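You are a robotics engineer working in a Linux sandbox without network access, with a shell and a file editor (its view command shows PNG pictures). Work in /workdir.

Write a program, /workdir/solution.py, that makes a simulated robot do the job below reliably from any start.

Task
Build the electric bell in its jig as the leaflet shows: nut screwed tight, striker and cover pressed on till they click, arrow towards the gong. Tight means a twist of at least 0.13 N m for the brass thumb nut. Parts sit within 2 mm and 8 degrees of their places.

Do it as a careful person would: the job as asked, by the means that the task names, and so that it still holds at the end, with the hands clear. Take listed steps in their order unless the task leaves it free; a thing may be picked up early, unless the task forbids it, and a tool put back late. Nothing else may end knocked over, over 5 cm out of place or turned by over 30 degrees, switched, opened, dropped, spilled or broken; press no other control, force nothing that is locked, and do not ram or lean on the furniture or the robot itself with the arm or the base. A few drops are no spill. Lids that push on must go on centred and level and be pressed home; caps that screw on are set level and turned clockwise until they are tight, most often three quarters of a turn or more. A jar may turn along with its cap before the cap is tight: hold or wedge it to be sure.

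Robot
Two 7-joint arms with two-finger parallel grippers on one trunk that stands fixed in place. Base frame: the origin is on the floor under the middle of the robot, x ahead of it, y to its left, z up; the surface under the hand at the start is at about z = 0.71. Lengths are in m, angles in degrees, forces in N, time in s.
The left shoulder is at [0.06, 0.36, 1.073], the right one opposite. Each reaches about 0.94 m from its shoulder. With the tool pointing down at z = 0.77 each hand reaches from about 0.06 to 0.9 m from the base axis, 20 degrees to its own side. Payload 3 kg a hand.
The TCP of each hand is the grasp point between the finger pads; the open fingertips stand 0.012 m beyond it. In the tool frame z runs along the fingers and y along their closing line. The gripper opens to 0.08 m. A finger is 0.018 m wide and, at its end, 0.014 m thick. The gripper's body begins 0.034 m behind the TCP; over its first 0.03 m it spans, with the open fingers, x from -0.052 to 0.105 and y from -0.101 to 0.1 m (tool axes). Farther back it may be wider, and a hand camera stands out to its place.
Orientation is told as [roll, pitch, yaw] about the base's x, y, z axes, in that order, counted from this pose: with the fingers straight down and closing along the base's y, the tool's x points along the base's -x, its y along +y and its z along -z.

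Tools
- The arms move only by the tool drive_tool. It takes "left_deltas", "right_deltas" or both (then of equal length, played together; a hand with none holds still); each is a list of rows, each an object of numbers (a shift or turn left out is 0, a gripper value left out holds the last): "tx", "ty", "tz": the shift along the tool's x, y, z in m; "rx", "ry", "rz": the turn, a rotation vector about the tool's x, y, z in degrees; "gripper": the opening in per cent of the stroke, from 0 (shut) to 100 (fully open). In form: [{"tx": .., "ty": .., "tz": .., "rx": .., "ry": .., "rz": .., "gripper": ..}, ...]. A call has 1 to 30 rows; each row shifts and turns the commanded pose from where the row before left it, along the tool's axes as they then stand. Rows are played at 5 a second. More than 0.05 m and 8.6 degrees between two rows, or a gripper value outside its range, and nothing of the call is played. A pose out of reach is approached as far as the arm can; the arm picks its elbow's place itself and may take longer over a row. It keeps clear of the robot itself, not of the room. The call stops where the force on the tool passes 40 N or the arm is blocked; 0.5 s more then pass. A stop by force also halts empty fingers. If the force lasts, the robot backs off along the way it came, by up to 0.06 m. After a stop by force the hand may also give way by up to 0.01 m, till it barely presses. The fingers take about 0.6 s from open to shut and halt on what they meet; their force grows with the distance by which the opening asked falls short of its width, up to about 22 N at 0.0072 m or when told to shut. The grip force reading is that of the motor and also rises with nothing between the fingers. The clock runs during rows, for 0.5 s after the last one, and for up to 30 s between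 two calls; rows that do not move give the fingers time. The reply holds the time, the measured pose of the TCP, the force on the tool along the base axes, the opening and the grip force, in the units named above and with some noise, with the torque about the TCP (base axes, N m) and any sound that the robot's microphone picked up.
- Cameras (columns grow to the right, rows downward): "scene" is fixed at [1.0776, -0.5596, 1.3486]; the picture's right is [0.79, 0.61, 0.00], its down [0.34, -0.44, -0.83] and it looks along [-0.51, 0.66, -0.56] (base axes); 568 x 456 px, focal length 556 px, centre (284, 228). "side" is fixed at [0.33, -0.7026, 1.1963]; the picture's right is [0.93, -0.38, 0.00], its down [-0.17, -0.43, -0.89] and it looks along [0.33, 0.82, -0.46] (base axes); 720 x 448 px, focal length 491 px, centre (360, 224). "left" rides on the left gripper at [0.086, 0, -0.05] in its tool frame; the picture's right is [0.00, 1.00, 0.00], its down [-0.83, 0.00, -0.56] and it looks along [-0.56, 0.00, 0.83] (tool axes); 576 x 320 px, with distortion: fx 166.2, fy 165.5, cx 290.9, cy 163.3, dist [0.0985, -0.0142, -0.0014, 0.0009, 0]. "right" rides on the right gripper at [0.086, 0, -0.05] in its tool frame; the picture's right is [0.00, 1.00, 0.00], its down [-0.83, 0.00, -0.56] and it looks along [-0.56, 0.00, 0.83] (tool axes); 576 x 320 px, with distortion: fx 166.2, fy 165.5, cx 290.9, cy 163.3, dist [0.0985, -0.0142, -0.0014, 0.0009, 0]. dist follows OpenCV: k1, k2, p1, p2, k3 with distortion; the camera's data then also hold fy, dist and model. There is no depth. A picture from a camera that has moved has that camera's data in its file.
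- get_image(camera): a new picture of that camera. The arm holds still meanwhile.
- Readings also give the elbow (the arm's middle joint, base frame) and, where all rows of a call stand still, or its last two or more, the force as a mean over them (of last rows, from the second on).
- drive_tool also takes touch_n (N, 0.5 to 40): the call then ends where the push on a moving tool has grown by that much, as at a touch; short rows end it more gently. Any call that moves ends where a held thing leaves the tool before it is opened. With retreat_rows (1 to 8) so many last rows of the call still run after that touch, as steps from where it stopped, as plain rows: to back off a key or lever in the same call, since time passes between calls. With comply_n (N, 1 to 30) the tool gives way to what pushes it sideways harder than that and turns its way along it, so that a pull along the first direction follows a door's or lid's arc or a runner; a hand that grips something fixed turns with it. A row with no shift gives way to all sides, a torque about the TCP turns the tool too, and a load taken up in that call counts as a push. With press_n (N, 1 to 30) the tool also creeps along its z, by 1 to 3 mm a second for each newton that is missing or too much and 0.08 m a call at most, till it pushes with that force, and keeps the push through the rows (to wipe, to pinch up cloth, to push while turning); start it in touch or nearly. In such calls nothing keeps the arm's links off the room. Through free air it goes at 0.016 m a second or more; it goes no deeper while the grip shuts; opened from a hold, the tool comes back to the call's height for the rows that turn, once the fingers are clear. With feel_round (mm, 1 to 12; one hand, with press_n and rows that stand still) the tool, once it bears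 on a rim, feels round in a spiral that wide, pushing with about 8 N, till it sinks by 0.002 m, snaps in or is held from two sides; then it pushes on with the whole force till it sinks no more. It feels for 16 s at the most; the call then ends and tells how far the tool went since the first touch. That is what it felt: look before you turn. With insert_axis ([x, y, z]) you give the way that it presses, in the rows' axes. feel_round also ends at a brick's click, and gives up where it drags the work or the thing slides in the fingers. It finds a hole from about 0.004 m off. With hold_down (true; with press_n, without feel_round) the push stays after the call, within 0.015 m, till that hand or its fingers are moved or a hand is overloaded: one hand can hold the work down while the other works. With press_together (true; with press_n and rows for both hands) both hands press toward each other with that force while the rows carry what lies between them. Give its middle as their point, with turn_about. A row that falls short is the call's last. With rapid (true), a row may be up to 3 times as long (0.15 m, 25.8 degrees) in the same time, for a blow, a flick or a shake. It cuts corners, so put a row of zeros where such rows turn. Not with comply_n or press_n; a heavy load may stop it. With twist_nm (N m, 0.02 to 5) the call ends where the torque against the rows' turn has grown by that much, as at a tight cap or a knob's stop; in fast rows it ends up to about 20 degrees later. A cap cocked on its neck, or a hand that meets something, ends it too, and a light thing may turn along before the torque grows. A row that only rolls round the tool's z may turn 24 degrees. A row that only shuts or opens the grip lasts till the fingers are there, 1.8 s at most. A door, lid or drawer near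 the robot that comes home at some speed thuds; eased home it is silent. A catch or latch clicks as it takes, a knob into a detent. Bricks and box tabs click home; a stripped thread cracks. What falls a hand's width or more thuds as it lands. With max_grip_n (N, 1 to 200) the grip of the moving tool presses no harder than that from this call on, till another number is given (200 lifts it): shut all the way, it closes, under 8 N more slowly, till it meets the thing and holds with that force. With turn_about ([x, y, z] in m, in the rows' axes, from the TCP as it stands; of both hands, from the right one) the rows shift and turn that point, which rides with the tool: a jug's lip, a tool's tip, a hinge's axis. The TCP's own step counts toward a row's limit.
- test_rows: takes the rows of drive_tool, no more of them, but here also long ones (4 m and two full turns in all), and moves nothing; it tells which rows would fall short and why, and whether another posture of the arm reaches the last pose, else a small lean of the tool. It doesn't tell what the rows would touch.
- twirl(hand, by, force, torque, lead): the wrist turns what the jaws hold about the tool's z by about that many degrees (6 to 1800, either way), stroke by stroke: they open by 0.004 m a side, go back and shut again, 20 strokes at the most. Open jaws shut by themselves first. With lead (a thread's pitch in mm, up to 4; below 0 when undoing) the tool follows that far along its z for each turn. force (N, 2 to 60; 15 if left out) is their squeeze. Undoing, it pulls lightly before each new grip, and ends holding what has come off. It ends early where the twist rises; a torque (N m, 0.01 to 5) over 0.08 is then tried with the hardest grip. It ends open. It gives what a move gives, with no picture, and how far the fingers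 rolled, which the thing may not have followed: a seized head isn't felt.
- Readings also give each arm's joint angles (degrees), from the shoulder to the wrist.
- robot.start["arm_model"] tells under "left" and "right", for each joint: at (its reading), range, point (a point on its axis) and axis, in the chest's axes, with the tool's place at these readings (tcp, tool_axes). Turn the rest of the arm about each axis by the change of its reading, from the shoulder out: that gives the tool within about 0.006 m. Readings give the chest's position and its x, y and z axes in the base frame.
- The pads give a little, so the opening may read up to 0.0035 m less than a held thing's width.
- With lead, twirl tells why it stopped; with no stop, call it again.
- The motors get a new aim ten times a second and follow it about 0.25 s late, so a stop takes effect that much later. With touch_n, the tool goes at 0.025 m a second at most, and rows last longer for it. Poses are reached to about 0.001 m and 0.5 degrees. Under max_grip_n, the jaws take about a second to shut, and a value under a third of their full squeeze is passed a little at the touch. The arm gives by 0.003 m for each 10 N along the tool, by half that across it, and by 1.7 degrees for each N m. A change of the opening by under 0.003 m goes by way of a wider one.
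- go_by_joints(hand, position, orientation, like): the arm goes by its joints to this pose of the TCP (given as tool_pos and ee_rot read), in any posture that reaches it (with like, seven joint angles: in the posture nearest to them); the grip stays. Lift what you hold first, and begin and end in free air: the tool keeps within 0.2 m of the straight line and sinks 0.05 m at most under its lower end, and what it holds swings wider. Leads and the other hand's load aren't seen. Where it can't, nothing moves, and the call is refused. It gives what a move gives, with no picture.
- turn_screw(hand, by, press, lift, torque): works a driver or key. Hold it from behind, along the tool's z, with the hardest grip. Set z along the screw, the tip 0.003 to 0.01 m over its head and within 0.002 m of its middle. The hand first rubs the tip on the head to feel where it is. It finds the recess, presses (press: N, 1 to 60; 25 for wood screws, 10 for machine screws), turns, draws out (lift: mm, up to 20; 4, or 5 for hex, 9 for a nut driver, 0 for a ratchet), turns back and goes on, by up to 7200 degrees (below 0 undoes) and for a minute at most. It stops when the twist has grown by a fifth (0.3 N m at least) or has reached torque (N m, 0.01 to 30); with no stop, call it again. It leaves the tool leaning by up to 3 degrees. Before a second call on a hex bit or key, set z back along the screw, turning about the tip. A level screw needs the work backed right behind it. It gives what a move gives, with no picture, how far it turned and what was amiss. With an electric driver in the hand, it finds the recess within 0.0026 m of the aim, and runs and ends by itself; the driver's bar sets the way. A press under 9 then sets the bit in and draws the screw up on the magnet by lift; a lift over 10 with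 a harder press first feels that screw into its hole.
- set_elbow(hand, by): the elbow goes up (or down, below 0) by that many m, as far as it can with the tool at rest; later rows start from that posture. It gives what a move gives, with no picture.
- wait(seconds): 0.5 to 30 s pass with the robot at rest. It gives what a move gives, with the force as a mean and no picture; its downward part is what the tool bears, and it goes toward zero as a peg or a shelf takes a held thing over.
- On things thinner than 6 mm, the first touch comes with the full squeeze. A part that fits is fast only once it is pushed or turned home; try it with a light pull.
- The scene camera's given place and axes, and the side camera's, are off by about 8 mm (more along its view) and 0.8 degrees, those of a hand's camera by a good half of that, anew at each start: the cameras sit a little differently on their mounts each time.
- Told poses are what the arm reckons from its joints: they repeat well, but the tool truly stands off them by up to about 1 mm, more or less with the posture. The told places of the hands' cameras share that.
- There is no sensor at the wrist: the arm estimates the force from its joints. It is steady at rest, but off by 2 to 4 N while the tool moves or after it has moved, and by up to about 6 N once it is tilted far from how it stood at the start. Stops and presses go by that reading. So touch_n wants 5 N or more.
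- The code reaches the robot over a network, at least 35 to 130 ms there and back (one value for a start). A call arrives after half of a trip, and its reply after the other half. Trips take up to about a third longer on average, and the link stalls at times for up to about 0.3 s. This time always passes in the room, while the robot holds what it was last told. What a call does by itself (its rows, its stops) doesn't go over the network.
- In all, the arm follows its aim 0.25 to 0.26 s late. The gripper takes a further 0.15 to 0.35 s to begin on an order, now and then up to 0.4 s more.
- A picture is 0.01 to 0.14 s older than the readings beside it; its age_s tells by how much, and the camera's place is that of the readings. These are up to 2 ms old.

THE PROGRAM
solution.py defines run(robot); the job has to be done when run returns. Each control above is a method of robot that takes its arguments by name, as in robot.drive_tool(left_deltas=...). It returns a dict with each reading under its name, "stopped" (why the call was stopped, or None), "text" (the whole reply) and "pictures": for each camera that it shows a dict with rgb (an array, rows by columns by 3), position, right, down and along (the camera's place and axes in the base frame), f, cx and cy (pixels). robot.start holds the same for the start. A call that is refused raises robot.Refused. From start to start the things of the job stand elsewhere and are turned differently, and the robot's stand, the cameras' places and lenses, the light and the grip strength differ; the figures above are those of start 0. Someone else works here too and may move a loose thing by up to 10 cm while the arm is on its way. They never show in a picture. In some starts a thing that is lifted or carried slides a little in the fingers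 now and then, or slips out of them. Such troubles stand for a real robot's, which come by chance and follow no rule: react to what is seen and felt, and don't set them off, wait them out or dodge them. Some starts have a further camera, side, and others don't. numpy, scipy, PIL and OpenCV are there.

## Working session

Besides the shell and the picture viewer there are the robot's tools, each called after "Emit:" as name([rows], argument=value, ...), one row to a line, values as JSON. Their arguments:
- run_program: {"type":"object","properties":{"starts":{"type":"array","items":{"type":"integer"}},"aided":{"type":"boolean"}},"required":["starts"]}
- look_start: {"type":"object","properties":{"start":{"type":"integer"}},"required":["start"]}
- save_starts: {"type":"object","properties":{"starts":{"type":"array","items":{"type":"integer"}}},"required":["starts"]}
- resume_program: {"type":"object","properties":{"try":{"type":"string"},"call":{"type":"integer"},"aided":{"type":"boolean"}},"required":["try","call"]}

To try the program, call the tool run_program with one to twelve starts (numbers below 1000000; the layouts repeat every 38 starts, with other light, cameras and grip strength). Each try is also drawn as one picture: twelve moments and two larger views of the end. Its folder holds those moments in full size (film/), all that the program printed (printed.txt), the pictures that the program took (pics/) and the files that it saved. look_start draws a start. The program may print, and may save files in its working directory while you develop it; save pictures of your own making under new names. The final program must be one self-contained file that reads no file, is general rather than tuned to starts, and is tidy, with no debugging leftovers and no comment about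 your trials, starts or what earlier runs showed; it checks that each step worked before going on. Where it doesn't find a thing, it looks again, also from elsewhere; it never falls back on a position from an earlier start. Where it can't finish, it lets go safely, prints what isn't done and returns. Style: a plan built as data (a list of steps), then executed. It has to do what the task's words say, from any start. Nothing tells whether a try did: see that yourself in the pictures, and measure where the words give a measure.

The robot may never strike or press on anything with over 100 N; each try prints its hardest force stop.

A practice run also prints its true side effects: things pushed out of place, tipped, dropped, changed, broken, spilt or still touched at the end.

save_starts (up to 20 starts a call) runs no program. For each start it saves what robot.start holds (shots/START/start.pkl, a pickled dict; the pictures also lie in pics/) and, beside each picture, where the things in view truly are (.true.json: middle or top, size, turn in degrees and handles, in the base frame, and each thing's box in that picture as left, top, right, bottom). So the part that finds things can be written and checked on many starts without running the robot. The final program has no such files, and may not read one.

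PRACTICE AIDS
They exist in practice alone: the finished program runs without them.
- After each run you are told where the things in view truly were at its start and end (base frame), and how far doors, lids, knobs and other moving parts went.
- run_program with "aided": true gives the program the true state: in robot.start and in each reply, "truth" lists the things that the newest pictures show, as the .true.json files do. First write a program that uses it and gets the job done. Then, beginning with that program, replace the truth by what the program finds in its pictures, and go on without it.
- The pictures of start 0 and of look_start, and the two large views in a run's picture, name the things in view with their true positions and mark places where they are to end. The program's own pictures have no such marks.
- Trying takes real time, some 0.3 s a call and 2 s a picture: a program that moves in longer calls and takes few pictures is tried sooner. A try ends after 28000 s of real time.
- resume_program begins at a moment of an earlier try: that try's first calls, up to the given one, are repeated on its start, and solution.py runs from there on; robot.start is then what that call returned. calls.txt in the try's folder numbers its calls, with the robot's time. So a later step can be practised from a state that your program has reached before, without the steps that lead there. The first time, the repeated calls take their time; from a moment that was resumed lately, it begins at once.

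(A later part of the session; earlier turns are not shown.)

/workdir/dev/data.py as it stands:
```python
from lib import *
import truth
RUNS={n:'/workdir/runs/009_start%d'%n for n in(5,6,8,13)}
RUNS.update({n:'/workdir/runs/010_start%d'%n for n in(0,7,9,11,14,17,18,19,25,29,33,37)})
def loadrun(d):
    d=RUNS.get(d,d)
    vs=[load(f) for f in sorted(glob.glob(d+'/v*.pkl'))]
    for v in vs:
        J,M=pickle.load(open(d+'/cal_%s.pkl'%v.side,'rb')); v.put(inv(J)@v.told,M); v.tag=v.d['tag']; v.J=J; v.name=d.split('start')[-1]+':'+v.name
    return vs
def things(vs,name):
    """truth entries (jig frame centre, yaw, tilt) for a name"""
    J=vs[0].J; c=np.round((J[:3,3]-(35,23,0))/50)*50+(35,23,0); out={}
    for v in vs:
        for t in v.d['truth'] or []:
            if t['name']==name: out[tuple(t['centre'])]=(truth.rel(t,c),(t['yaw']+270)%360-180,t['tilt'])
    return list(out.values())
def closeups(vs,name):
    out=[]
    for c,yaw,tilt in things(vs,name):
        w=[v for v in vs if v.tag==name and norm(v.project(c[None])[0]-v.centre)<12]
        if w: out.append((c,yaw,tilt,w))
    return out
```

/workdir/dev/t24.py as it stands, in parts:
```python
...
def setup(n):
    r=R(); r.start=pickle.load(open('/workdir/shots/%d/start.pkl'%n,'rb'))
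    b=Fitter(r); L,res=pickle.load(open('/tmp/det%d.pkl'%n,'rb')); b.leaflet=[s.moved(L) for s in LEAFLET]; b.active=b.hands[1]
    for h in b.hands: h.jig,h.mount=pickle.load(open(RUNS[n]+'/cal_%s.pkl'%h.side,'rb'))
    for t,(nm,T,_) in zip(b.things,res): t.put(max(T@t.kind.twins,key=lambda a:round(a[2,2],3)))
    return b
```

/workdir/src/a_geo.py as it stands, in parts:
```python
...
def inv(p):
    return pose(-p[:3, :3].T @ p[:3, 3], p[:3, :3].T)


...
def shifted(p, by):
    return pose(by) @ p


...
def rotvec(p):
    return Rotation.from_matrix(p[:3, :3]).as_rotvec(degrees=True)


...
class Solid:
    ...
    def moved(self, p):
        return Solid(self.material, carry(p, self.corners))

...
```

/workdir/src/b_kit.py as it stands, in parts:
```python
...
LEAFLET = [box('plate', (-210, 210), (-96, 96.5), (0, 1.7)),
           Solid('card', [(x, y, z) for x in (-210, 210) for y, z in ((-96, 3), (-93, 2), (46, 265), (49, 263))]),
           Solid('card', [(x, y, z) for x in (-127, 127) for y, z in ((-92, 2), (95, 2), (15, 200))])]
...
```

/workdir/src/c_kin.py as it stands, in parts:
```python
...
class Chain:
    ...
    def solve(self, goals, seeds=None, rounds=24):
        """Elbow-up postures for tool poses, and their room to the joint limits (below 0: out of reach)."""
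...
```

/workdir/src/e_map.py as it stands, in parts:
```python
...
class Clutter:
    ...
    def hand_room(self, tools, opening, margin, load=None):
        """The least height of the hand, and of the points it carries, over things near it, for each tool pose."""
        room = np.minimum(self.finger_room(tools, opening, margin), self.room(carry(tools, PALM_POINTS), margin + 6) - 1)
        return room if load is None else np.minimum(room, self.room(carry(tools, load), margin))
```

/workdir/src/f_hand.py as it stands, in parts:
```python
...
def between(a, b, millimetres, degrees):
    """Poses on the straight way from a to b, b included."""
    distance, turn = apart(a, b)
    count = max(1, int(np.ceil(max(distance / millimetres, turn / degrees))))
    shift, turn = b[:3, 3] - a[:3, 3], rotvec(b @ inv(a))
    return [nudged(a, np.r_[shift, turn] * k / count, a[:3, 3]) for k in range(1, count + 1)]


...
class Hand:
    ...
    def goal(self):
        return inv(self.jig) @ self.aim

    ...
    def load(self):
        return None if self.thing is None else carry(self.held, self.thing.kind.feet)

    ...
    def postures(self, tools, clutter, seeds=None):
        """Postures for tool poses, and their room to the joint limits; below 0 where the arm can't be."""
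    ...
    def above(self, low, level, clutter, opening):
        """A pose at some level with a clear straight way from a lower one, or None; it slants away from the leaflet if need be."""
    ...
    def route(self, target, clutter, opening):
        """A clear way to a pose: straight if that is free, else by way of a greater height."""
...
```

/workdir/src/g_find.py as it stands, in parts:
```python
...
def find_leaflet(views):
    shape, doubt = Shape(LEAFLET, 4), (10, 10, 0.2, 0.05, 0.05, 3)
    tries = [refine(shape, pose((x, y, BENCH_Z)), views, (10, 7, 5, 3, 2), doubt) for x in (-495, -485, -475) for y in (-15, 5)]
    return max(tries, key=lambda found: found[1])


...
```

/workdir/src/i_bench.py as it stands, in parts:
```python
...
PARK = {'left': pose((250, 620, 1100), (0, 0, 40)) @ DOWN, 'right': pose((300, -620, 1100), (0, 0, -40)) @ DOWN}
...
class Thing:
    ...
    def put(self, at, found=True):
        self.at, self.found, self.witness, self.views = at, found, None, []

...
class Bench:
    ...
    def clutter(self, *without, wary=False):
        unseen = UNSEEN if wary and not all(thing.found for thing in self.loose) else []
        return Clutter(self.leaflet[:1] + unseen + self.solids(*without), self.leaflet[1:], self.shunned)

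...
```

```bash
cd /workdir && cat src/j_job.py
```

```text
# ---------------------------------------------------------------- the job

# seat: the part's place in the jig's frame. rise: how far over it the part is free of what it goes on.
# short: how far over it the fingers let go. enough: a part that has come down this far is well on.
# lean, facings: how far the hand may lean there, and how the wrist may be turned.
# top, spread: the height at which fingertips can press on the part, and their opening for that.
Step = namedtuple('Step', 'part seat rise short enough lean facings top spread finish')
PLAN = [Step('yoke', (YOKE_X, 0, 8), 4, 0, 2.2, 20, (180, 0), 29, 20, 'set'),
        Step('coil', (YOKE_X, 15, 15.8), 21.2, 11.5, 14, 10, (180, 0), 19, 10, 'set'),
        Step('coil', (YOKE_X, -15, 15.8), 21.2, 11.5, 14, 10, (180, 0), 19, 10, 'set'),
        Step('spacer', (STUD_X, 0, 8), 29.5, 0, 5, 10, (180, 0, 90), 18, 8, 'set'),
        Step('gong', (STUD_X, 0, 10.5), 12, 0, 4, 10, (180, 0), 16.7, 9, 'set'),
        Step('nut', (STUD_X, 0, 27.5), 10, 0, 8, 0, (90, 180, 0), 13.8, 0, 'screw'),
        Step('striker', (PILLAR_X, 0, 38), 6.5, 0, 4, 20, (180, 0, 90, 270), 11.6, 0, 'click'),
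        Step('cover', (COVER_X, 0, 8), 42, 0, 6, 20, (180, 0, 90, 270), 47, 0, 'click')]
PATIENCE = 40                                          # actions spent on one step at the most
PITCH, THREAD_TURNS, TIGHT = 1, 5.5, (0.18, 0.18, 0.18, 0.16, 0.16, 0.14, 0.14, 0.14)      # mm, turns, N m asked for in turn
Move = namedtuple('Move', 'action thing hand first second')


def fit_in_hand(kind, view, held, clue):
    """How a part truly sits between the pads, where it may have slid or swivelled."""
    x, z, turn = np.mgrid[-10:11:2, -8:15:2, -36:37:6].reshape(3, -1)
    poses = view.tool @ stack(np.c_[x, 0 * x, z], turn[:, None] * EY) @ held
    starts = [(view.tool @ held, (0.5, 0.5, 0.5, 0.5, 2, 0.5))]
    starts += [(poses[k], (2, 0.5, 2, 0.5, 5, 0.5)) for k in distinct(kind, poses, kind.rate(poses, [clue], 100)[0], 2, 4)]
    fits = np.array([refine(kind, at, [view], (2, 1.5, 1.5), doubt, PILLAR, axes=view.tool[:3, :3])[0] for at, doubt in starts])
    total, seen = kind.rate(fits, [clue])
    log('  in hand', (total / seen[0]).round(2), [np.r_[(inv(view.tool) @ f @ inv(held))[:3, 3], rotvec(inv(view.tool) @ f @ inv(held))[1]].round(1).tolist() for f in fits[[0, 1 + total[1:].argmax()]]])  #dev
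    total[0] += 0.15 * seen[0]
    return inv(view.tool) @ fits[total.argmax()]


class Fitter(Bench):
    """Carries out the steps of the plan."""

    def carry_out(self, step):
        """Work at a step till its part is built in. Gives whether that came about."""
        thing = max((t for t in self.things if t.kind.name == step.part and not t.built), key=lambda t: t.at[2, 2] if t.found else -2)
        for _ in range(PATIENCE):
            try:
                self.advance(step, thing)
            except (Setback, self.robot.Refused) as trouble:
                print('%s: %s' % (step.part, trouble))
                log('SETBACK', trouble)  #dev
                self.recover(step, thing)
            if thing.built:
                return True
        return False

    def advance(self, step, thing):
        """Do the next thing that brings a step nearer to its end."""
        log('ADVANCE', step.part, 't%d' % self.active.reading['time'], 'found' * thing.found, 'seated' * thing.seated, None if thing.at is None else (thing.middle.round(1), round(angle(thing.at[:3, 2], EZ))))  #dev
        if self.active.thing:
            self.unload(self.active)
        elif thing.seated:
            self.secure(step, thing, self.active)
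        elif not thing.found:
            self.seek(thing)
        else:
            move = self.next_move(step, thing)
            subject = move.thing if move and thing.witness else thing
            hand = move.hand if move else min(self.nearest(thing), key=lambda hand: hand is thing.witness)
            log('  move', move and (move.action.__name__, move.thing.kind.name, move.hand.side))  #dev
            if subject.witness is not hand:
                self.study(subject, hand)
            else:
                self.use(hand)
                move.action(step, *move[1:])

    def recover(self, step, thing):
        """Get clear after a setback, and take note if a part has left the fingers."""
        hand = self.active
        if hand.thing:
            hand.grip(0)
            if hand.opening < 2:
                hand.thing.put(raised(hand.tool @ hand.held, min(20 - hand.tool[2, 3], 0)), False)
                thing.seated = hand.thing is thing and norm((thing.middle - step.seat)[:2]) < 50
                hand.thing = None
        for other in self.loose:
            other.witness = None

    def next_move(self, step, thing):
        """Build a part in if it can be taken well; else move it, or what is in the way, into the open; else push it there."""
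        hands = [(hand, float(hand is not self.active)) for hand in self.hands]

        def direct(*without):
            return building_grip(step, thing.kind, thing.at, hands, self.clutter(thing, *without))

        def indirect(*without):
            clutter = self.clutter(thing, *without)
            return clearing_move(thing.kind, thing.at, hands, clutter, lambda at: building_grip(step, thing.kind, at, hands, clutter))

        def pushing(*without):
            return pushing_move(thing.kind, thing.at, hands, self.clutter(thing, *without))

        def make_room(way):
            spots = [thing.middle, np.array(step.seat)]
            near = [t for t in self.loose if t.found and t is not thing and t.kind.name in PINCHES and norm(t.middle - spots).min() < 170]
            for other in sorted(near, key=lambda t: norm(t.middle - spots).min() - 2 * t.kind.radius):
                if way(other) and (found := clearing_move(other.kind, other.at, hands, self.clutter(other), avoid=spots)):
                    return Move(self.shift, other, *found[1:])
            return None

        if found := direct():
            return Move(self.build_in, thing, *found[1:])
        if thing.moves and thing.at[2, 2] > 0.9 and (move := make_room(direct)):
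            return move
        if found := indirect():
            return Move(self.shift, thing, *found[1:])
        if move := make_room(direct) or make_room(indirect):
            return move
        if found := pushing():
            return Move(self.push, thing, *found[1:])
        return make_room(pushing)

    def close_in(self, thing, hand, tool, opening):
        """Bring the fingers to a pose beside a part, after a last look at it. Gives the pose, set right by that look."""
        at = thing.at
        self.shunned.append(tool)
        hand.travel(backed(tool, APPROACH), self.clutter(), opening)
        view = hand.look()
        self.review([view])
        if thing.witness is not hand:
            raise Setback('the %s is not where it was' % thing.kind.name)
        thing.at = refine(thing.kind, at, thing.views + [view], (1.5, 1.5), (1, 1, 0.2, 0.2, 0.2, 3), BOARD + self.solids(thing))[0]
        log('  last look', thing.middle - carry(at, thing.kind.middle), rotvec(thing.at @ inv(at)))  #dev
        tool = thing.at @ inv(at) @ tool
        if self.clutter(thing).hand_room(np.array(between(hand.goal, tool, 10, 8)), opening, 0).min() < -3:
            raise Setback('something has come between the hand and the %s' % thing.kind.name)
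        if hand.ease(tool, 3) > 3:
            hand.back_off(APPROACH)
            raise Setback('the fingers met something on their way to the %s' % thing.kind.name)
        return tool

    def pick(self, thing, hand, grip):
        """Take a part up."""
        log('  grip cost %.1f pinch %d turn %d lean %d aside %d gap %d width %.1f' % tuple(grip[k] for k in ('cost', 'pinch', 'turn', 'lean', 'aside', 'gap', 'width')), 'z', (thing.at @ grip['pose'])[:3, 2])  #dev
        opening = min(grip['width'] + grip['gap'], 80)
        tool = self.close_in(thing, hand, thing.at @ grip['pose'], opening)
        hand.grip(0)
        if not max(grip['width'] - 6.5, 2) < hand.opening < grip['width'] + 3:
            hand.grip(opening)
            hand.back_off(APPROACH)
            raise Setback('the grip on the %s did not close as it should' % thing.kind.name)
        hand.thing, hand.held = thing, pose((inv(hand.tool) @ tool)[:3, 3] * (1, 0, 1)) @ inv(grip['pose'])
        thing.put(thing.at, False)
        high = hand.above(hand.goal, hand.goal[2, 3] + APPROACH, self.clutter(), hand.opening)
        hand.move(backed(hand.goal, APPROACH) if high is None else high, 8)

    def regard(self, hand):
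        """Look at what the hand holds, and past it."""
        view, kind = hand.look(), hand.thing.kind
        if hand.opening < 2:
            raise Setback('the %s has left the fingers' % kind.name)
        hand.held = fit_in_hand(kind, view, hand.held, self.clues([view])[0])
        view.hand += [s.moved(hand.held) for s in kind.solids]
        self.review([view])
        return view

    def let_go(self, hand, at, gap):
        hand.grip(hand.opening + gap)
        hand.thing.put(at)
        hand.thing = None
        hand.back_off(APPROACH)

    def set_down(self, hand, place):
        """Put what the hand holds down gently."""
        log('  set down at', carry(place, hand.thing.kind.middle), 'tilt', angle(place[:3, 2], EZ))  #dev
        hand.travel(raised(place, 20) @ inv(hand.held), self.clutter())
        self.regard(hand)
        tool = raised(place, -hand.thing.kind.clearance(place[None], GROUND)[0]) @ inv(hand.held)
        if self.clutter().hand_room(tool[None], hand.opening, 1, hand.load)[0] < -4:
            raise Setback('there is no room to set the %s down' % hand.thing.kind.name)
        hand.ease(raised(tool, -1.5), 1.5, 6)
        hand.thing.moves += 1
        self.let_go(hand, hand.tool @ hand.held, 10)

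    def unload(self, hand):
        """Set a part down in the open as it hangs, else where it came from."""
        kind, clutter = hand.thing.kind, self.clutter()
        stand, spots = grounded(kind, (hand.tool @ hand.held)[None])[0], free_spots(kind, hand.tool[:3, 3], clutter)
        ways = placings(hand, stand, inv(hand.held), min(hand.opening + 10, 80), spots, clutter)
        self.set_down(hand, ways[0][1] if ways else hand.thing.at)

    def shift(self, step, thing, hand, grip, place):
        self.pick(thing, hand, grip)
        self.set_down(hand, place)

    def push(self, step, thing, hand, first, last):
        way = (last - first)[:3, 3]
        left = hand.ease(shifted(self.close_in(thing, hand, first, 0), way), 4, 9)
        thing.put(shifted(thing.at, way - left * unit(way)))
        hand.back_off(APPROACH)

    def build_in(self, step, thing, hand, grip, seat):
        self.pick(thing, hand, grip)
        hand.clicks = 0
        seat = self.insert(step, hand, seat)
        thing.seated, thing.presses = True, 0
        if step.finish == 'screw':
            hand.thing = None
            thing.put(seat)
            self.screw(thing, hand, seat)
        else:
            self.let_go(hand, seat, 7)
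            if step.finish == 'click':
                self.press(step, thing, hand)

    def insert(self, step, hand, seat):
        """Lower a held part on to its seat, feeling for it if need be. Gives the seat as it was seen."""
        for _ in range(3):
            hand.travel(raised(seat, step.rise + 10) @ inv(hand.held), self.clutter())
            seen = self.jig_shift([self.regard(hand)]) @ seat
            goal = seen @ inv(hand.held)
            log('  seat seen off by', (seen - seat)[:3, 3], 'lean', angle(goal[:3, 2], -EZ))  #dev
            if angle(goal[:3, 2], -EZ) > step.lean + 15 or self.clutter().hand_room(raised(goal, step.enough)[None], hand.opening, 0)[0] < -1:
                raise Setback('the %s has slid too far in the fingers' % step.part)
            hand.move(raised(goal, step.rise + 5), 4)
            hand.ease(raised(goal, step.short or -1.5), 1.2, 8)
            log('  inserted, left', (hand.tool - goal)[:3, 3])  #dev
            if (hand.tool - goal)[2, 3] > step.enough and hand.opening > 2:
                hand.press(12, feel_round=3)
                log('  felt, left', (hand.tool - goal)[:3, 3])  #dev
            if (hand.tool - goal)[2, 3] <= step.enough:
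                return seen
            hand.move(raised(hand.goal, 12), 4)
        raise Setback('the %s does not go on' % step.part)

    def reach_over(self, step, hand, point, opening):
        """Bring the hand, upright, over a point."""
        clutter = self.clutter()
        tools = np.array([pose(point) @ spin(facing) @ DOWN for facing in step.facings])
        costs = strain(hand, tools, clutter) + angle(tools[:, :3, 0], hand.tool[:3, 0]) / 90
        hand.travel(raised(tools[costs.argmin()], 20), clutter, opening)
        return tools[costs.argmin()]

    def press(self, step, thing, hand):
        """Press a part home with the fingertips; one that clicks, harder if it hasn't yet."""
        tool = self.reach_over(step, hand, carry(thing.at, (0, 0, step.top + TIP)), step.spread)
        hand.ease(raised(tool, step.seat[2] - thing.at[2, 3] - 2), 1.5, 6)
        for force in (20, 30) if step.finish == 'click' else (10,):
            hand.press(force)
            log('  pressed', force, (hand.tool - tool)[:3, 3], 'clicks', hand.clicks)  #dev
            if hand.clicks:
                break
        thing.fast, thing.presses = hand.clicks > 0, thing.presses + 1
        hand.back_off(APPROACH)

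    def screw(self, thing, hand, seat):
        """Run the nut that is between the fingers down its thread, stroke by stroke, and twist it tight."""
        thing.presses += 1
        axis, level, turned = seat[:3, 3] * (1, 1, 0), seat[2, 3] + 15.5, 0

        def upright(lift=0):
            along = hand.goal[:3, 0]
            return pose(axis + (level + lift) * EZ, (0, 0, np.degrees(np.arctan2(-along[1], -along[0])))) @ DOWN

        def roll(degrees):
            count = int(abs(degrees) // 23) + 1
            hand.drive([hand.goal @ spin(degrees * k / count) for k in range(1, count + 1)])

        while turned < 360 * THREAD_TURNS:
            hand.grip(0)
            stroke, start = max(min(hand.roll_room()[0] - 20, 360 * THREAD_TURNS + 1 - turned), 8), raised(hand.goal, -1.2)
            turns = np.linspace(0, stroke, int(stroke // 8.4) + 2)
            hand.drive([nudged(start, np.array([0, 0, -PITCH * turn / 360, 0, 0, -turn]), axis) for turn in turns])
            turned += stroke
            hand.grip(28)
            hand.drive(between(hand.goal, upright(max(4.5 - PITCH * turned / 360, 0)), 4, 4))
            roll(30 - hand.roll_room()[1] if turned < 360 * THREAD_TURNS else (hand.roll_room()[0] - hand.roll_room()[1]) / 2)
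        proofs = 0
        for torque in TIGHT:
            hand.note(self.robot.twirl(hand=hand.side, by=240, force=60, torque=torque, lead=PITCH))
            proofs = proofs + 1 if 'torque asked for' in hand.reading['text'] else 0
            hand.drive(between(hand.goal, upright(), 4, 4))
            if proofs == 2:
                break
        thing.fast = proofs > 0
        hand.back_off(APPROACH)

    def seat_fit(self, step, thing, hand):
        """A part's pose at its seat, as seen from two sides, or None if it isn't there."""
        kind, seat = thing.kind, pose(step.seat)
        thing.put(seat)
        views = self.inspect(thing, hand)
        clues = self.clues(views, thing)
        turns = [pose(kind.middle, turn) @ pose(-kind.middle) for turn in ((0, 0, 0), (0, 0, 90), (0, 0, 180), (180, 0, 0), (127.3, 127.3, 0))]
        fits = []
        for turn in turns[:5 if step.part in ('coil', 'nut') else 3 if step.part == 'cover' else 1]:
            poses = np.array([raised(seat, up) @ turn for up in range(-1, 14)])
            start = poses[kind.rate(poses, clues)[0].argmax()]
            fits.append(refine(kind, start, views, (2, 1.5, 1.5), (1, 1, 1, 2, 2, 4), PILLAR + self.solids(thing))[0])
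        total, seen = kind.rate(np.array(fits), clues)
        best = (total - 0.15 * seen[0] * (np.arange(len(fits)) > 0)).argmax()
        at = inv(self.jig_shift(views)) @ fits[best]
        log('  seat fit', (total / seen).round(2), (at - seat)[:3, 3], rotvec(at), 'raw', (fits[best] - seat)[:3, 3])  #dev
        del clues
        self.review(views)
        return at if total[best] > 0 else None

    def secure(self, step, thing, hand):
        """See how a part sits in its seat, and make it fast or press it down if it needs that."""
        seat, at = pose(step.seat), self.seat_fit(step, thing, hand)
        if at is None:
            thing.seated = thing.found = False
            raise Setback('the %s is not in its seat' % step.part)
        thing.at = min(at @ thing.kind.twins, key=lambda at: norm(rotvec(at)))
        off = (thing.at - seat)[:3, 3]
        askew = angle(thing.at[:3, 2], EZ) if thing.kind.turned else norm(rotvec(thing.at))
        home = off[2] < 1.5 + thing.presses and norm(off[:2]) < 2.5 and askew < 8
        if home and (thing.fast or step.finish == 'set' or step.finish == 'click' and thing.presses > 1):
            thing.at, thing.built = seat, True
        elif thing.fast and thing.presses > 2:
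            raise Setback('the %s is fast but does not sit right' % step.part)
        elif askew > 20 or thing.presses > (2 if step.finish == 'click' else 0) and step.finish != 'screw':
            thing.seated = False
        elif step.finish == 'screw':
            hand.ease(self.reach_over(step, hand, thing.at[:3, 3] + (0, 0, 15), 30), 2)
            self.screw(thing, hand, raised(thing.at, -off[2]))
        else:
            self.press(step, thing, hand)

    def finish(self):
        """Put down whatever is still held, and take the hand away."""
        for action in (self.unload, self.lower, self.park):
            try:
                if self.active and (self.active.thing or action == self.park):
                    action(self.active)
            except (Setback, self.robot.Refused) as trouble:
                print(trouble)

    def lower(self, hand):
        hand.ease(raised(hand.goal, BENCH_Z - hand.goal[2, 3]), 4)
        self.let_go(hand, hand.tool @ hand.held, 10)


def run(robot):
    fitter, todo = Fitter(robot), list(PLAN)
    for _ in range(3):
        try:
            fitter.start()
        except (Setback, robot.Refused) as trouble:
            print(trouble)
            continue
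        while todo and fitter.carry_out(todo[0]):
            todo.pop(0)
        break
    fitter.finish()
    print('Not done: ' + ', '.join(step.part for step in todo) if todo else 'The bell is built.')
```

```bash
cd /workdir && cat dev/rec.py dev/wrap.py dev/lg.sh dev/ed.py dev/lib.py dev/build.sh dev/t24.py dev/t28.py; cat dev/boot.py dev/both.sh
```

```text
import pickle, time, resource
np.set_printoptions(precision=2, suppress=True, linewidth=200)
_count = [0]; _calls = [0]; _t0 = time.time(); _log = open('log.txt', 'w')
def log(*a): print(*a, file=_log, flush=True)
def _saved(self):
    self.reading = self.robot.wait(seconds=0.5)
    r = self.robot.get_image(camera=self.side)
    picture = r['pictures'][self.side]
    view = View(picture, tool_pose(self.reading, self.side), self.opening)
    view.put(self.tool, self.mount)
    view.truth = r.get('truth'); view.n = _count[0]
    pickle.dump(dict(picture=picture, told=view.told, opening=view.opening, side=self.side, jig=self.jig, mount=self.mount, truth=r.get('truth'), tag=getattr(self, 'tag', '')), open('v%03d.pkl' % _count[0], 'wb'))
    log('  view', _count[0], self.side, self.tool[:3, 3])
    _count[0] += 1
    return view
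Hand.look = _saved
class Spy:
    """logs every call"""
    def __init__(s, robot): s.r = robot; s.start = robot.start; s.Refused = robot.Refused; s.hands = {}
    def __getattr__(s, name):
        def call(**k):
            r = getattr(s.r, name)(**k); _calls[0] += 1
            if name == 'get_image' or name == 'wait' and k['seconds'] == 0.5: return r
            side = k.get('hand') or ('left' if 'left_deltas' in k else 'right'); h = s.hands.get(side)
            rows = k.get(side + '_deltas', [])
            opts = {a: b for a, b in k.items() if 'deltas' not in a and a != 'hand'}
            if h is not None:
                T = inv(h.jig) @ tool_pose(r, side)
                log('   #%d t%.0f %s %s n%d g%s %s -> %s F%s w%.1f gf%.0f %s' % (_calls[0], r['time'], side[0], name[:5], len(rows), ('%.0f' % (0.8 * rows[0]['gripper']) if rows and 'gripper' in rows[0] else '-'), opts or '', T[:3, 3], np.round(r[side + '_wrist_force'], 0), 1000 * r[side + '_gripper_width'], r[side + '_grip_force'], extra(r)))
            return r
        return call
def extra(r):
    return ' | '.join(l for l in r['text'].split('\n') if l.strip() and not l.startswith(('left_', 'right_', 'chest', 'time')))[:400]
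import traceback
_init = Hand.__init__
def _reg(self, robot, side): _init(self, robot, side); robot.hands[side] = self
Hand.__init__ = _reg
_run = run
def run(robot):
    try: _run(Spy(robot))
    except Exception: log(traceback.format_exc()); print(traceback.format_exc()[-600:])
    print('real', round(time.time() - _t0), 'cpu', round(time.process_time()), 'MB', resource.getrusage(0).ru_maxrss // 1024)
_regard = Fitter.regard
def _regard2(self, hand):
    before, kind = hand.held, hand.thing.kind
    view = _regard(self, hand)
    pickle.dump((view.n, kind.name, before, hand.held), open('h%03d.pkl' % view.n, 'wb'))
    near = [t for t in view.truth or [] if kind.name in t['name'] and 'wound' not in t['name'] and (kind.name != 'gong' or 'spacer' not in t['name'])]
    if near:
        t = min(near, key=lambda t: norm(1000 * np.array(t['centre']) - view.told[:3, 3]))
        true = carry(inv(view.told), 1000 * np.array(t['centre']))
        log('  TRUE slip', (true - carry(before, kind.middle)).round(1), 'fit', (carry(hand.held, kind.middle) - carry(before, kind.middle)).round(1), 'tilt', t['tilt'], 'mine', round(angle((view.tool @ before)[:3, 2], EZ)), round(angle((view.tool @ hand.held)[:3, 2], EZ)))
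    return view
Fitter.regard = _regard2
#!/bin/bash
# lg.sh run [from-pattern [to-pattern]] ; B=1 leaves out the calls
f() { if [ -n "$B" ]; then grep -v '^   #'; else cat; fi; }
sed -n "/${2:-.}/,/${3:-ZZZZ}/p" /workdir/runs/$1/log.txt | f | grep -v '^  view\|^left_\|^right_\|^time\|^chest' | sed -E 's/(left|right) joints allow a turn about the tool.s z of: \[[^]]*\]( \| )?//; s/the force on the tool changed by as much as was asked.*/TOUCH/; s/, .insert_axis.: [^]]*]//; s/ +/ /g; s/\[ /[/g' | cut -c1-${W:-230}
def sub(f,a,b):
    f='/workdir/src/'+f; s=open(f).read(); assert s.count(a)==1,(f,a,s.count(a)); open(f,'w').write(s.replace(a,b))
import sys,glob,pickle,os,time,json
for _f in sorted(glob.glob('/workdir/src/[a-z]_*.py')): exec(compile(open(_f).read(),_f,'exec'),globals())
np.set_printoptions(precision=2,suppress=True,linewidth=170)
def load(f):
    d=pickle.load(open(f,'rb')); v=View(d['picture'],d['told'],d['opening']); v.m0=v.mount
    v.d=d; v.side=d['side']; v.name=os.path.basename(f)[:-4]; v.put(inv(d['jig'])@v.told,d['mount']); return v
def overlay(v,items,sc=5,size=(100,90),c=None,g=0.7,col=(0,255,0),r=14,label=''):
    uvs=[]
    for sh,T in items:
        i,_=sh.edges(carry(inv(T),v.eye)); P=carry(T,sh.points[i]); P=P[carry(v.back,P)[:,2]>10]; uvs.append(v.project(P))
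    if c is None: c=(uvs[0].min(0)+uvs[0].max(0))/2
    elif len(c)==3: c=v.project(np.array([c],float))[0]
    o=np.array(c)-np.array(size)/2
    im=cv2.warpAffine(v.rgb,np.array([[sc,0,-o[0]*sc],[0,sc,-o[1]*sc]],float),(int(size[0]*sc),int(size[1]*sc)),flags=cv2.INTER_CUBIC)
    im=(255*(im/255.)**g).astype(np.uint8)[:,:,::-1].copy()
    for uv in uvs:
        for u in (uv-o)*sc: cv2.circle(im,(int(u[0]*16),int(u[1]*16)),r,col,-1,cv2.LINE_AA,4)
    cv2.putText(im,getattr(v,'name','')+' '+label,(3,14),0,.45,(0,255,255),1)
    return im
def full(v,items,sc=1.5,**k): return overlay(v,items,sc,(576,320),(288,160),r=k.pop('r',8),**k)
def sheet(ims,cols,out='/workdir/pics/m.png'):
    ims=list(ims)
    while len(ims)%cols: ims.append(ims[0]*0)
    cv2.imwrite(out,np.vstack([np.hstack(ims[i:i+cols]) for i in range(0,len(ims),cols)]))
def ortho(v,xs,ys,z,res=0.5):
    X,Y=np.meshgrid(np.arange(*xs,res),np.arange(ys[1],ys[0],-res))
    return sample(v.rgb,v.project(np.stack([X,Y,X*0+z],-1)),cv2.INTER_CUBIC)[:,:,::-1].copy()
#!/bin/bash
# build.sh [extra files...] : concatenate src into solution.py
cd /workdir; python3 - "$@" <<'P'
import sys,glob
fs=sorted(glob.glob('src/[a-z]_*.py'))+sys.argv[1:]
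open('solution.py','w').write('\n\n'.join(open(f).read().rstrip('\n')+'\n' for f in fs))
P
from data import *
def log(*a): pass
class R: Refused=KeyError
def setup(n):
    r=R(); r.start=pickle.load(open('/workdir/shots/%d/start.pkl'%n,'rb'))
    b=Fitter(r); L,res=pickle.load(open('/tmp/det%d.pkl'%n,'rb')); b.leaflet=[s.moved(L) for s in LEAFLET]; b.active=b.hands[1]
    for h in b.hands: h.jig,h.mount=pickle.load(open(RUNS[n]+'/cal_%s.pkl'%h.side,'rb'))
    for t,(nm,T,_) in zip(b.things,res): t.put(max(T@t.kind.twins,key=lambda a:round(a[2,2],3)))
    return b
from t24 import *
import lib
lib.log=log
for n in map(int,sys.argv[1:]):
    b=setup(n)
    for st in PLAN:
        t0_=min([t for t in b.things if t.kind.name==st.part and not t.built],key=lambda t:-t.at[2,2]); out=''
        for k in range(6):
            t0=time.time(); m=b.next_move(st,t0_)
            if m is None: out+=' STUCK'; break
            b.active=m.hand; t=m.thing; cl=b.clutter(t)
            if m.action==b.build_in: out+=' direct %s %.1f'%(m.hand.side[0],m.first['cost']); break
            out+=' [%s %s tilt %d]'%(t.kind.name,t.middle.round(),angle(t.at[:3,2],EZ))
            if m.action==b.push:
                out+=' push %s by %s (%.1fs);'%(m.hand.side[0],(m.second-m.first)[:2,3].round(),time.time()-t0); t.at=shifted(t.at,(m.second-m.first)[:3,3]*.93); continue
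            h,g,P=m[2:]; t.moves+=1
            out+=' %s g%.1f lean %d->%d to %s tilt %d (%.1fs);'%(h.side[0],g['cost'],angle((t.at@g['pose'])[:3,2],-EZ),angle((P@g['pose'])[:3,2],-EZ),carry(P,t.kind.middle).round(),angle(P[:3,2],EZ),time.time()-t0)
            rests=[up@tw[:3,:3].T for up in t.kind.rests[:,2,:3] for tw in t.kind.twins]
            if t.kind.turned: rests=[carry(spin(a),u) for u in rests for a in range(0,360,5)]
            up=max(rests,key=lambda u:u@P[2,:3]); R=swing(P[:3,:3]@up,EZ)@P; m_=carry(P,t.kind.middle)
            t.at=pose((m_[0],m_[1],float(height(cl.heights,m_))))@grounded(t.kind,R[None])[0]; t.at=max(t.at@t.kind.twins,key=lambda a:round(a[2,2],3))
        if 'tilt' in out or 'STUCK' in out: print(n,st.part,out)
        t0_.at=pose(st.seat); t0_.built=t0_.seated=True
from data import *
from pfit import pfit,defs
def sphere(count):
    k=np.arange(count)+.5; z=1-2*k/count; t=np.pi*(1+5**.5)*k
    return np.c_[np.sqrt(1-z*z)*np.cos(t),np.sqrt(1-z*z)*np.sin(t),z]
def seedfit(sh,c,yaw,tilt,w,sym=False):
    """truth-seeded edge fit: centre of bounding box c, tilt known, direction unknown"""
    C=[]
    for d in (range(0,360,30) if tilt>2 else [0]):
        for s in ([0] if (sym or tilt<=2) else range(0,360,30) if tilt>30 else [0]):
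            R=pose(turn=tilt*np.array([np.cos(np.radians(d)),np.sin(np.radians(d)),0]))@spin(yaw+s)
            x=R[:3,0]
            if not sym and tilt>30 and norm(x[:2])>.5 and abs((np.degrees(np.arctan2(x[1],x[0]))-yaw+180)%360-180)>25: continue
            C.append(pose(c)@R@pose(-sh.middle))
    sc=[sum(edge_terms(v,sh,T,3,c)[2] for v in w) for T in C]
    R=[refine(sh,C[i],w,(3,3,2,2,1.5,1.5),(1,1,1,10,10,10) if tilt>2 else (1,1,1,.3,.3,2)) for i in np.argsort(sc)[::-1][:5]]
    return max(R,key=lambda r:r[1])
def gather(name,sh,sym=False,runs=RUNS):
    out=[]
    for n in runs:
        vs=loadrun(n)
        for c,yaw,tilt,w in closeups(vs,name):
            if len(w)<2: continue
            T,q=seedfit(sh,c+(0,0,.2),yaw,tilt,w,sym); out.append([T,w,(1,1,1,10,10,10) if tilt>2 else (1,1,1,.3,.3,2),n,tilt,q])
    return out
def show(sh,I,sz,cols=8,n=32,px=200):
    sheet([overlay(v,[(sh,i[0])],px/sz,(sz,sz),label='t%d %.2f'%(i[4],i[5]),r=10) for i in I for v in i[1]][:n],cols)
export OMP_NUM_THREADS=1 OPENBLAS_NUM_THREADS=1; python3 $1 0 5 6 7 8 9 11 13 > /tmp/a.txt 2>&1 & python3 $1 14 17 18 19 25 29 33 37 > /tmp/b.txt 2>&1; wait; cat /tmp/a.txt /tmp/b.txt
```

```bash
cd /workdir && B=1 W=200 dev/lg.sh 014_start0 "ADVANCE striker" | head -40; grep -n "view" runs/014_start0/log.txt | tail -5; grep -n "^   #" runs/014_start0/log.txt | tail -8 | cut -c1-300; ls runs/014_start0 | tail -20
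```

```text
ADVANCE striker t774 found (array([-204. , 74.3, 6.4]), 7)
 move ('shift', 'striker', 'right')
 find striker q1.55 seen 8409 [-204. 73.1 6.8] tilt 8 was [-204. 74.3 6.4] False
ADVANCE striker t794 found (array([-204. , 73.1, 6.8]), 9)
 move ('shift', 'striker', 'right')
 grip cost 0.6 pinch 0 turn 180 lean -25 aside 0 gap 14 width 31.8 z [-0.25 0.14 -0.96]
SETBACK no clear way for the right hand
ADVANCE striker t794 found (array([-204. , 73.1, 6.8]), 9)
 move ('shift', 'striker', 'right')
ADVANCE striker t794 found (array([-204. , 73.1, 6.8]), 9)
 move ('shift', 'striker', 'right')
 grip cost 0.7 pinch 0 turn 0 lean 30 aside 0 gap 14 width 31.8 z [-0.32 0.17 -0.93]
SETBACK no clear way for the right hand
ADVANCE striker t794 found (array([-204. , 73.1, 6.8]), 9)
 move ('shift', 'striker', 'right')
ADVANCE striker t794 found (array([-204. , 73.1, 6.8]), 9)
 move ('shift', 'striker', 'right')
 grip cost 1.6 pinch 2 turn 180 lean -20 aside 0 gap 14 width 42.0 z [-0.17 0.1 -0.98]
SETBACK no clear way for the right hand
ADVANCE striker t794 found (array([-204. , 73.1, 6.8]), 9)
 move ('shift', 'striker', 'right')
ADVANCE striker t794 found (array([-204. , 73.1, 6.8]), 9)
 move ('shift', 'striker', 'right')
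 grip cost 1.7 pinch 2 turn 0 lean 30 aside 0 gap 14 width 42.0 z [-0.32 0.17 -0.93]
SETBACK no clear way for the right hand
ADVANCE striker t794 found (array([-204. , 73.1, 6.8]), 9)
 move ('shift', 'striker', 'right')
ADVANCE striker t794 found (array([-204. , 73.1, 6.8]), 9)
 move ('shift', 'striker', 'right')
 grip cost 3.1 pinch 0 turn 180 lean -25 aside 0 gap 14 width 31.8 z [-0.25 0.14 -0.96]
SETBACK no clear way for the right hand
ADVANCE striker t794 found (array([-204. , 73.1, 6.8]), 9)
 move ('shift', 'striker', 'right')
ADVANCE striker t794 found (array([-204. , 73.1, 6.8]), 9)
 move ('shift', 'striker', 'right')
 grip cost 3.2 pinch 0 turn 0 lean 30 aside 0 gap 14 width 31.8 z [-0.32 0.17 -0.93]
SETBACK no clear way for the right hand
ADVANCE striker t794 found (array([-204. , 73.1, 6.8]), 9)
 move ('shift', 'striker', 'right')
ADVANCE striker t794 found (array([-204. , 73.1, 6.8]), 9)
336:  view 55 left [136.34 -35.79  59.67]
344:  view 56 left [36.5   0.8  62.36]
412:  view 57 left [ 36.71  -0.31 115.86]
414:  view 58 left [ 36.61  -0.21 115.86]
421:  view 59 right [-201.38   75.02   96.3 ]
406:   #322 t749 l drive n1 g-  -> [35.9  -1.66 43.06] F[ 2. -0. -1.] w30.0 gf0 left joints allow a turn about the tool's z of: [180.0, -210.0]
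407:   #323 t763 l twirl n0 g- {'by': 240, 'force': 60, 'torque': 0.18, 'lead': 1} -> [37.1  -0.96 43.06] F[0. 0. 0.] w30.0 gf0 fingers rolled: 32.0 | strokes: 2 | stopped: the twist at the wrist rose to the torque asked for
408:   #324 t764 l drive n1 g-  -> [35.3  -0.86 43.16] F[ 0. -1.  0.] w30.0 gf0 left joints allow a turn about the tool's z of: [210.0, -180.0]
409:   #325 t766 l drive n6 g-  -> [35.31 -0.95 88.16] F[-0. -1. -1.] w30.0 gf0 left joints allow a turn about the tool's z of: [210.0, -180.0]
411:   #326 t768 l drive n5 g80  -> [ 36.81  -0.61 116.06] F[ 0. -0. -1.] w80.1 gf0 left joints allow a turn about the tool's z of: [230.0, -160.0]
413:   #329 t773 l drive n17 g80  -> [ 36.51  -0.11 115.86] F[-0. -1. -1.] w80.1 gf0 left joints allow a turn about the tool's z of: [330.0, -60.0]
419:   #332 t787 l drive n27 g-  -> [-646.66 -286.78  376.14] F[ 0. -1.  1.] w80.1 gf0 left joints allow a turn about the tool's z of: [250.0, -190.0]
420:   #333 t794 r drive n30 g80  -> [-201.88   74.72   96.3 ] F[ 2.  0. -0.] w80.1 gf0 right joints allow a turn about the tool's z of: [200.0, -130.0]
v040.pkl
v041.pkl
v042.pkl
v043.pkl
v044.pkl
v045.pkl
v046.pkl
v047.pkl
v048.pkl
v049.pkl
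v050.pkl
v051.pkl
v052.pkl
v053.pkl
v054.pkl
v055.pkl
v056.pkl
v057.pkl
v058.pkl
v059.pkl
```

```bash
cd /workdir && ls runs/014_start0 | grep -v pkl; tail -3 runs/014_start0/calls.txt | cut -c1-400; ls runs/014_start0/pics | tail -4; cat runs/014_start0/pics/$(ls runs/014_start0/pics | grep json | tail -1) | head -c 1500; sed -n 1,30p runs/014_start0/log.txt | grep -v "^   #" | cut -c1-200
```

```text
calls.txt
film
film.png
log.txt
pics
printed.txt
solution.py
333 793.8 s drive_tool
334 794.8 s wait
335 794.9 s get_image
377_left.json
377_left.png
382_right.json
382_right.png
{"position": [0.6393, 0.0959, 0.87], "right": [-0.9392, -0.3435, -0.002], "down": [-0.2846, 0.775, 0.5643], "along": [-0.1922, 0.5306, -0.8256], "f": 166.2, "cx": 290.9, "cy": 163.3, "fy": 165.5, "dist": [0.0985, -0.0142, -0.0014, 0.0009, 0], "model": "radial", "age_s": 0.019}jig 0.6220682263374329 [538. -26. 725.]
  view 0 right [ 8.   2.6 91. ]
  view 1 right [  2.5 -19.  145.8]
  view 2 right [ 72.7 142.9 125.5]
  view 3 right [202.1  30.7 135.4]
  view 4 right [193.7  -2.6 117.7]
calibrated right 0.7409152415364663
  view 5 left [-10.5    1.17  90.11]
  view 6 left [ -1.34 -20.76 145.17]
  view 7 left [-71.08 140.71 126.01]
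  view 8 left [-121.52   -0.6   135.36]
  view 9 left [-156.52   -0.38  134.85]
calibrated left 0.7094879149046139
  find cover q2.76 seen 25958 [205.4 136.9  17.1] tilt 16 was None False
  find tape q0.19 seen 28461 [136.7 195.9 -11.4] tilt 0 was None False
  find striker q1.05 seen 13707 [-204.    74.3    6.4] tilt 7 was None False
  find gong q1.42 seen 32877 [-28.4 -99.2   8.8] tilt 0 was None False
```

```bash
cd /workdir/dev && ls /tmp/det0.pkl && cat > t35.py <<'E'
from t24 import *
b=setup(0); h=b.hands[0]; b.active=h
d=pickle.load(open('/workdir/runs/014_start0/v059.pkl','rb'))
h.jig,h.mount=d['jig'],d['mount']; h.aim=d['told']
for t in b.things:
    if t.kind.name not in('striker','cover','tape'): t.found=False
cl=b.clutter()
print(h.goal)
j,room=h.postures(h.goal[None],cl); print(j,room, h.chain.low,h.chain.high)
h.reading=dict(h.reading); h.reading['right_joint angles']=j[0]
for m in (1,2,8): print(m,cl.hand_room(h.goal[None],80,m))
for lv in (96,126,166,226,296,400):
    print(lv,h.above(h.goal,lv,cl,80) is not None, [cl.hand_room(np.array(between(h.goal,shifted(h.goal,(a,0,lv-96)),10,4)),80,2).round() for a in (0,)])
print(h.route(inv(h.jig)@PARK['right'],cl,80) is not None)
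E
python3 t35.py; grep -n "leaflet\|tape" ../runs/014_start0/log.txt | cut -c1-200
```

```text
/tmp/det0.pkl
[[   0.94    0.34   -0.   -201.38]
 [   0.34   -0.94    0.     75.02]
 [  -0.     -0.     -1.     96.3 ]
 [   0.      0.      0.      1.  ]]
[[ 44.13  58.31   0.01  64.96   0.15  56.57 -65.91]] [34.96] [-164.  -99. -164.    6. -164.  -33. -209.] [164.  99. 164. 174. 164. 179. 119.]
1 [71.58]
2 [71.57]
8 [71.39]
96 True [array([72.])]
126 True [array([ 82.,  92., 102.])]
166 True [array([ 82.,  92., 102., 112., 122., 132., 142.])]
226 True [array([ 82.,  92., 102., 112., 122., 132., 142., 152., 162., 172., 182., 192., 202.])]
296 True [array([ 82.,  92., 102., 112., 122., 132., 142., 152., 162., 172., 182., 192., 202., 212., 222., 232., 242., 252., 262., 272.])]
400 True [array([ 81.,  91., 101., 111., 121., 130., 140., 150., 160., 170., 179., 189., 199., 209., 219., 228., 238., 248., 258., 268., 278., 287., 297., 307., 317., 327., 336.,
       346., 356., 366., 376.])]
True
28:  find tape q0.19 seen 28461 [136.7 195.9 -11.4] tilt 0 was None False
42:  find tape q0.38 seen 2891 [130.6 192.   -5.8] tilt 6 was None False
50:  find tape q0.78 seen 3117 [ 84.2 138.3   4.8] tilt 21 was None False
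89:  find tape q0.22 seen 5746 [136.9 199.7 -10.3] tilt 0 was [ 84.2 138.3   4.8] True
96:  find tape q0.49 seen 3015 [108.1 136.3   2.3] tilt 17 was [ 84.2 138.3   4.8] True
126:  find tape q0.28 seen 5644 [129.9 189.9  -2.5] tilt 10 was [ 84.2 138.3   4.8] True
190:  find tape q0.33 seen 3081 [121.5 127.3  10. ] tilt 28 was [ 84.2 138.3   4.8] True
198:  find tape q0.37 seen 3560 [127.8 216.9  10.9] tilt 31 was [ 84.2 138.3   4.8] True
206:  find tape q0.99 seen 1021 [131.  192.   11.1] tilt 29 was [ 84.2 138.3   4.8] True
229:  find tape q0.90 seen 1604 [166.2 157.4  38. ] tilt 32 was [131.  192.   11.1] True
265:  find tape q0.22 seen 7406 [135.6 196.6  -8.2] tilt 3 was [166.2 157.4  38. ] True
273:  find tape q0.44 seen 2648 [179.7 169.5  41.3] tilt 20 was [166.2 157.4  38. ] True
303:  find tape q0.35 seen 3244 [170.2 155.   41.2] tilt 18 was [166.2 157.4  38. ] True
311:  find tape q0.58 seen 2175 [ 36.6 202.9   0.9] tilt 14 was [166.2 157.4  38. ] True
330:  find tape q0.19 seen 6649 [131.2 196.3  -9.7] tilt 2 was [166.2 157.4  38. ] True
337:  find tape q0.70 seen 4331 [131.4  77.6  21. ] tilt 25 was [166.2 157.4  38. ] True
346:  find tape q0.47 seen 3818 [ 97.7 104.2   9.7] tilt 27 was [131.4  77.6  21. ] True
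416:  find tape q0.41 seen 6872 [137.3 196.1 -11.4] tilt 1 was [131.4  77.6  21. ] True
```

```bash
cd /workdir/dev && tail -3 ../runs/014_start0/printed.txt; tail -3 ../runs/014_start1/printed.txt; cat >> t35.py <<'E'
vs=[load('/workdir/runs/014_start0/v%03d.pkl'%k) for k in range(10)]
for v in vs:
    dd=d if v.side=='right' else pickle.load(open('/workdir/runs/014_start0/v058.pkl','rb'))
    v.put(inv(dd['jig'])@v.told,dd['mount'])
at,sh=find_leaflet(vs); print(at[:3,3],rotvec(at),sh)
print(pickle.load(open('/tmp/det0.pkl','rb'))[0][:3,3])
b.leaflet=[s.moved(at) for s in LEAFLET]; cl=b.clutter()
for j3 in (-60,-40,-20,0,20,40,60):
    seed=j.copy(); seed[0,2]=j3; seed[0,0]-=j3*.5
    for _ in range(4): seed,_r=h.chain.solve(h.jig@h.goal[None],seed,5)
    h.reading['right_joint angles']=seed[0]
    print(seed.round(), h.postures(h.goal[None],cl,seed)[1], h.route(inv(h.jig)@PARK['right'],cl,80) is not None)
E
python3 t35.py | tail -9
```

```text
no clear way for the right hand
Not done: striker, cover
real 1997 cpu 437 MB 461
The bell is built.
real 1507 cpu 124 MB 464
[-482.83  -13.42  -14.3 ] [-0.14 -0.18 -2.12] 0.5266244309379275
[-482.68  -13.73  -14.26]
[[ 61.  62. -28.  64.  29.  60. -78.]] [34.95] True
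[[ 56.  60. -19.  64.  20.  58. -74.]] [34.95] True
[[ 50.  59. -10.  65.  10.  57. -70.]] [34.96] True
[[ 44.  58.   0.  65.   0.  57. -66.]] [34.96] True
[[ 38.  59.  10.  65. -10.  57. -62.]] [34.96] True
[[ 32.  60.  19.  64. -20.  58. -58.]] [34.95] True
[[ 27.  62.  28.  64. -29.  60. -54.]] [34.95] True
```

View /workdir/runs/014_start0/film.png

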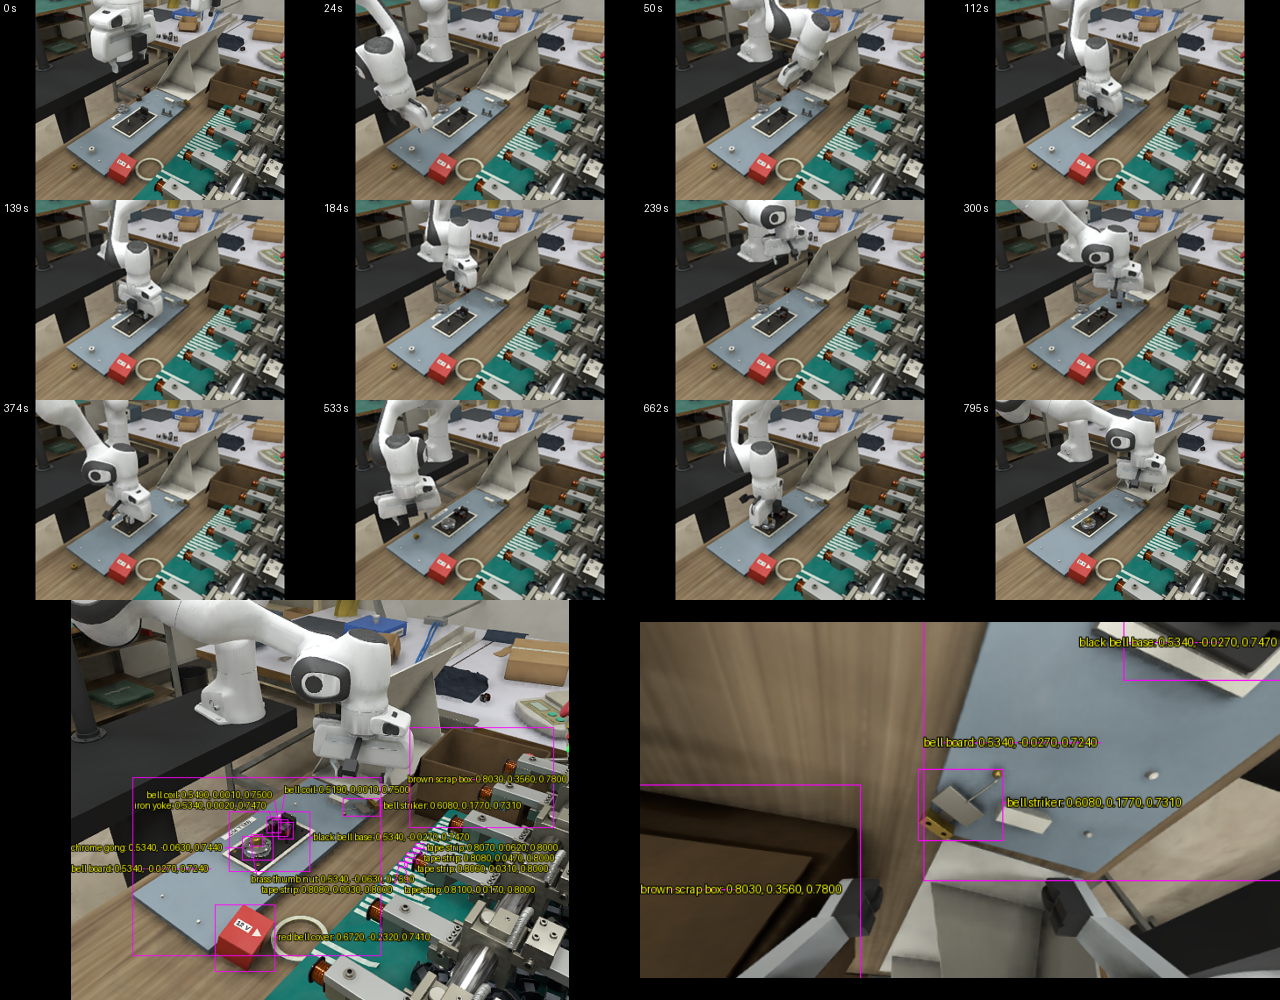

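```bash
cd /workdir && diff runs/014_start0/solution.py solution.py | head; dev/build.sh dev/rec.py dev/wrap.py; diff runs/014_start0/solution.py solution.py | head -30; sed -n 415,426p runs/014_start0/log.txt | cut -c1-250
```

```text
  seat fit [1.31 1.29 1.34 1.09 1.07] [-0.06 -0.1  -0.76] [-1.04  1.25  0.34] raw [-0.3  -0.92 -0.58]
  find tape q0.41 seen 6872 [137.3 196.1 -11.4] tilt 1 was [131.4  77.6  21. ] True
ADVANCE striker t774 found  (array([-204. ,   74.3,    6.4]), 7)
  move ('shift', 'striker', 'right')
   #332 t787 l drive n27 g-  -> [-646.66 -286.78  376.14] F[ 0. -1.  1.] w80.1 gf0 left joints allow a turn about the tool's z of: [250.0, -190.0]
   #333 t794 r drive n30 g80  -> [-201.88   74.72   96.3 ] F[ 2.  0. -0.] w80.1 gf0 right joints allow a turn about the tool's z of: [200.0, -130.0]
  view 59 right [-201.38   75.02   96.3 ]
  find striker q1.55 seen 8409 [-204.    73.1    6.8] tilt 8 was [-204.    74.3    6.4] False
ADVANCE striker t794 found  (array([-204. ,   73.1,    6.8]), 9)
  move ('shift', 'striker', 'right')
  grip cost 0.6 pinch 0 turn 180 lean -25 aside 0 gap 14 width 31.8 z [-0.25  0.14 -0.96]
SETBACK no clear way for the right hand
```

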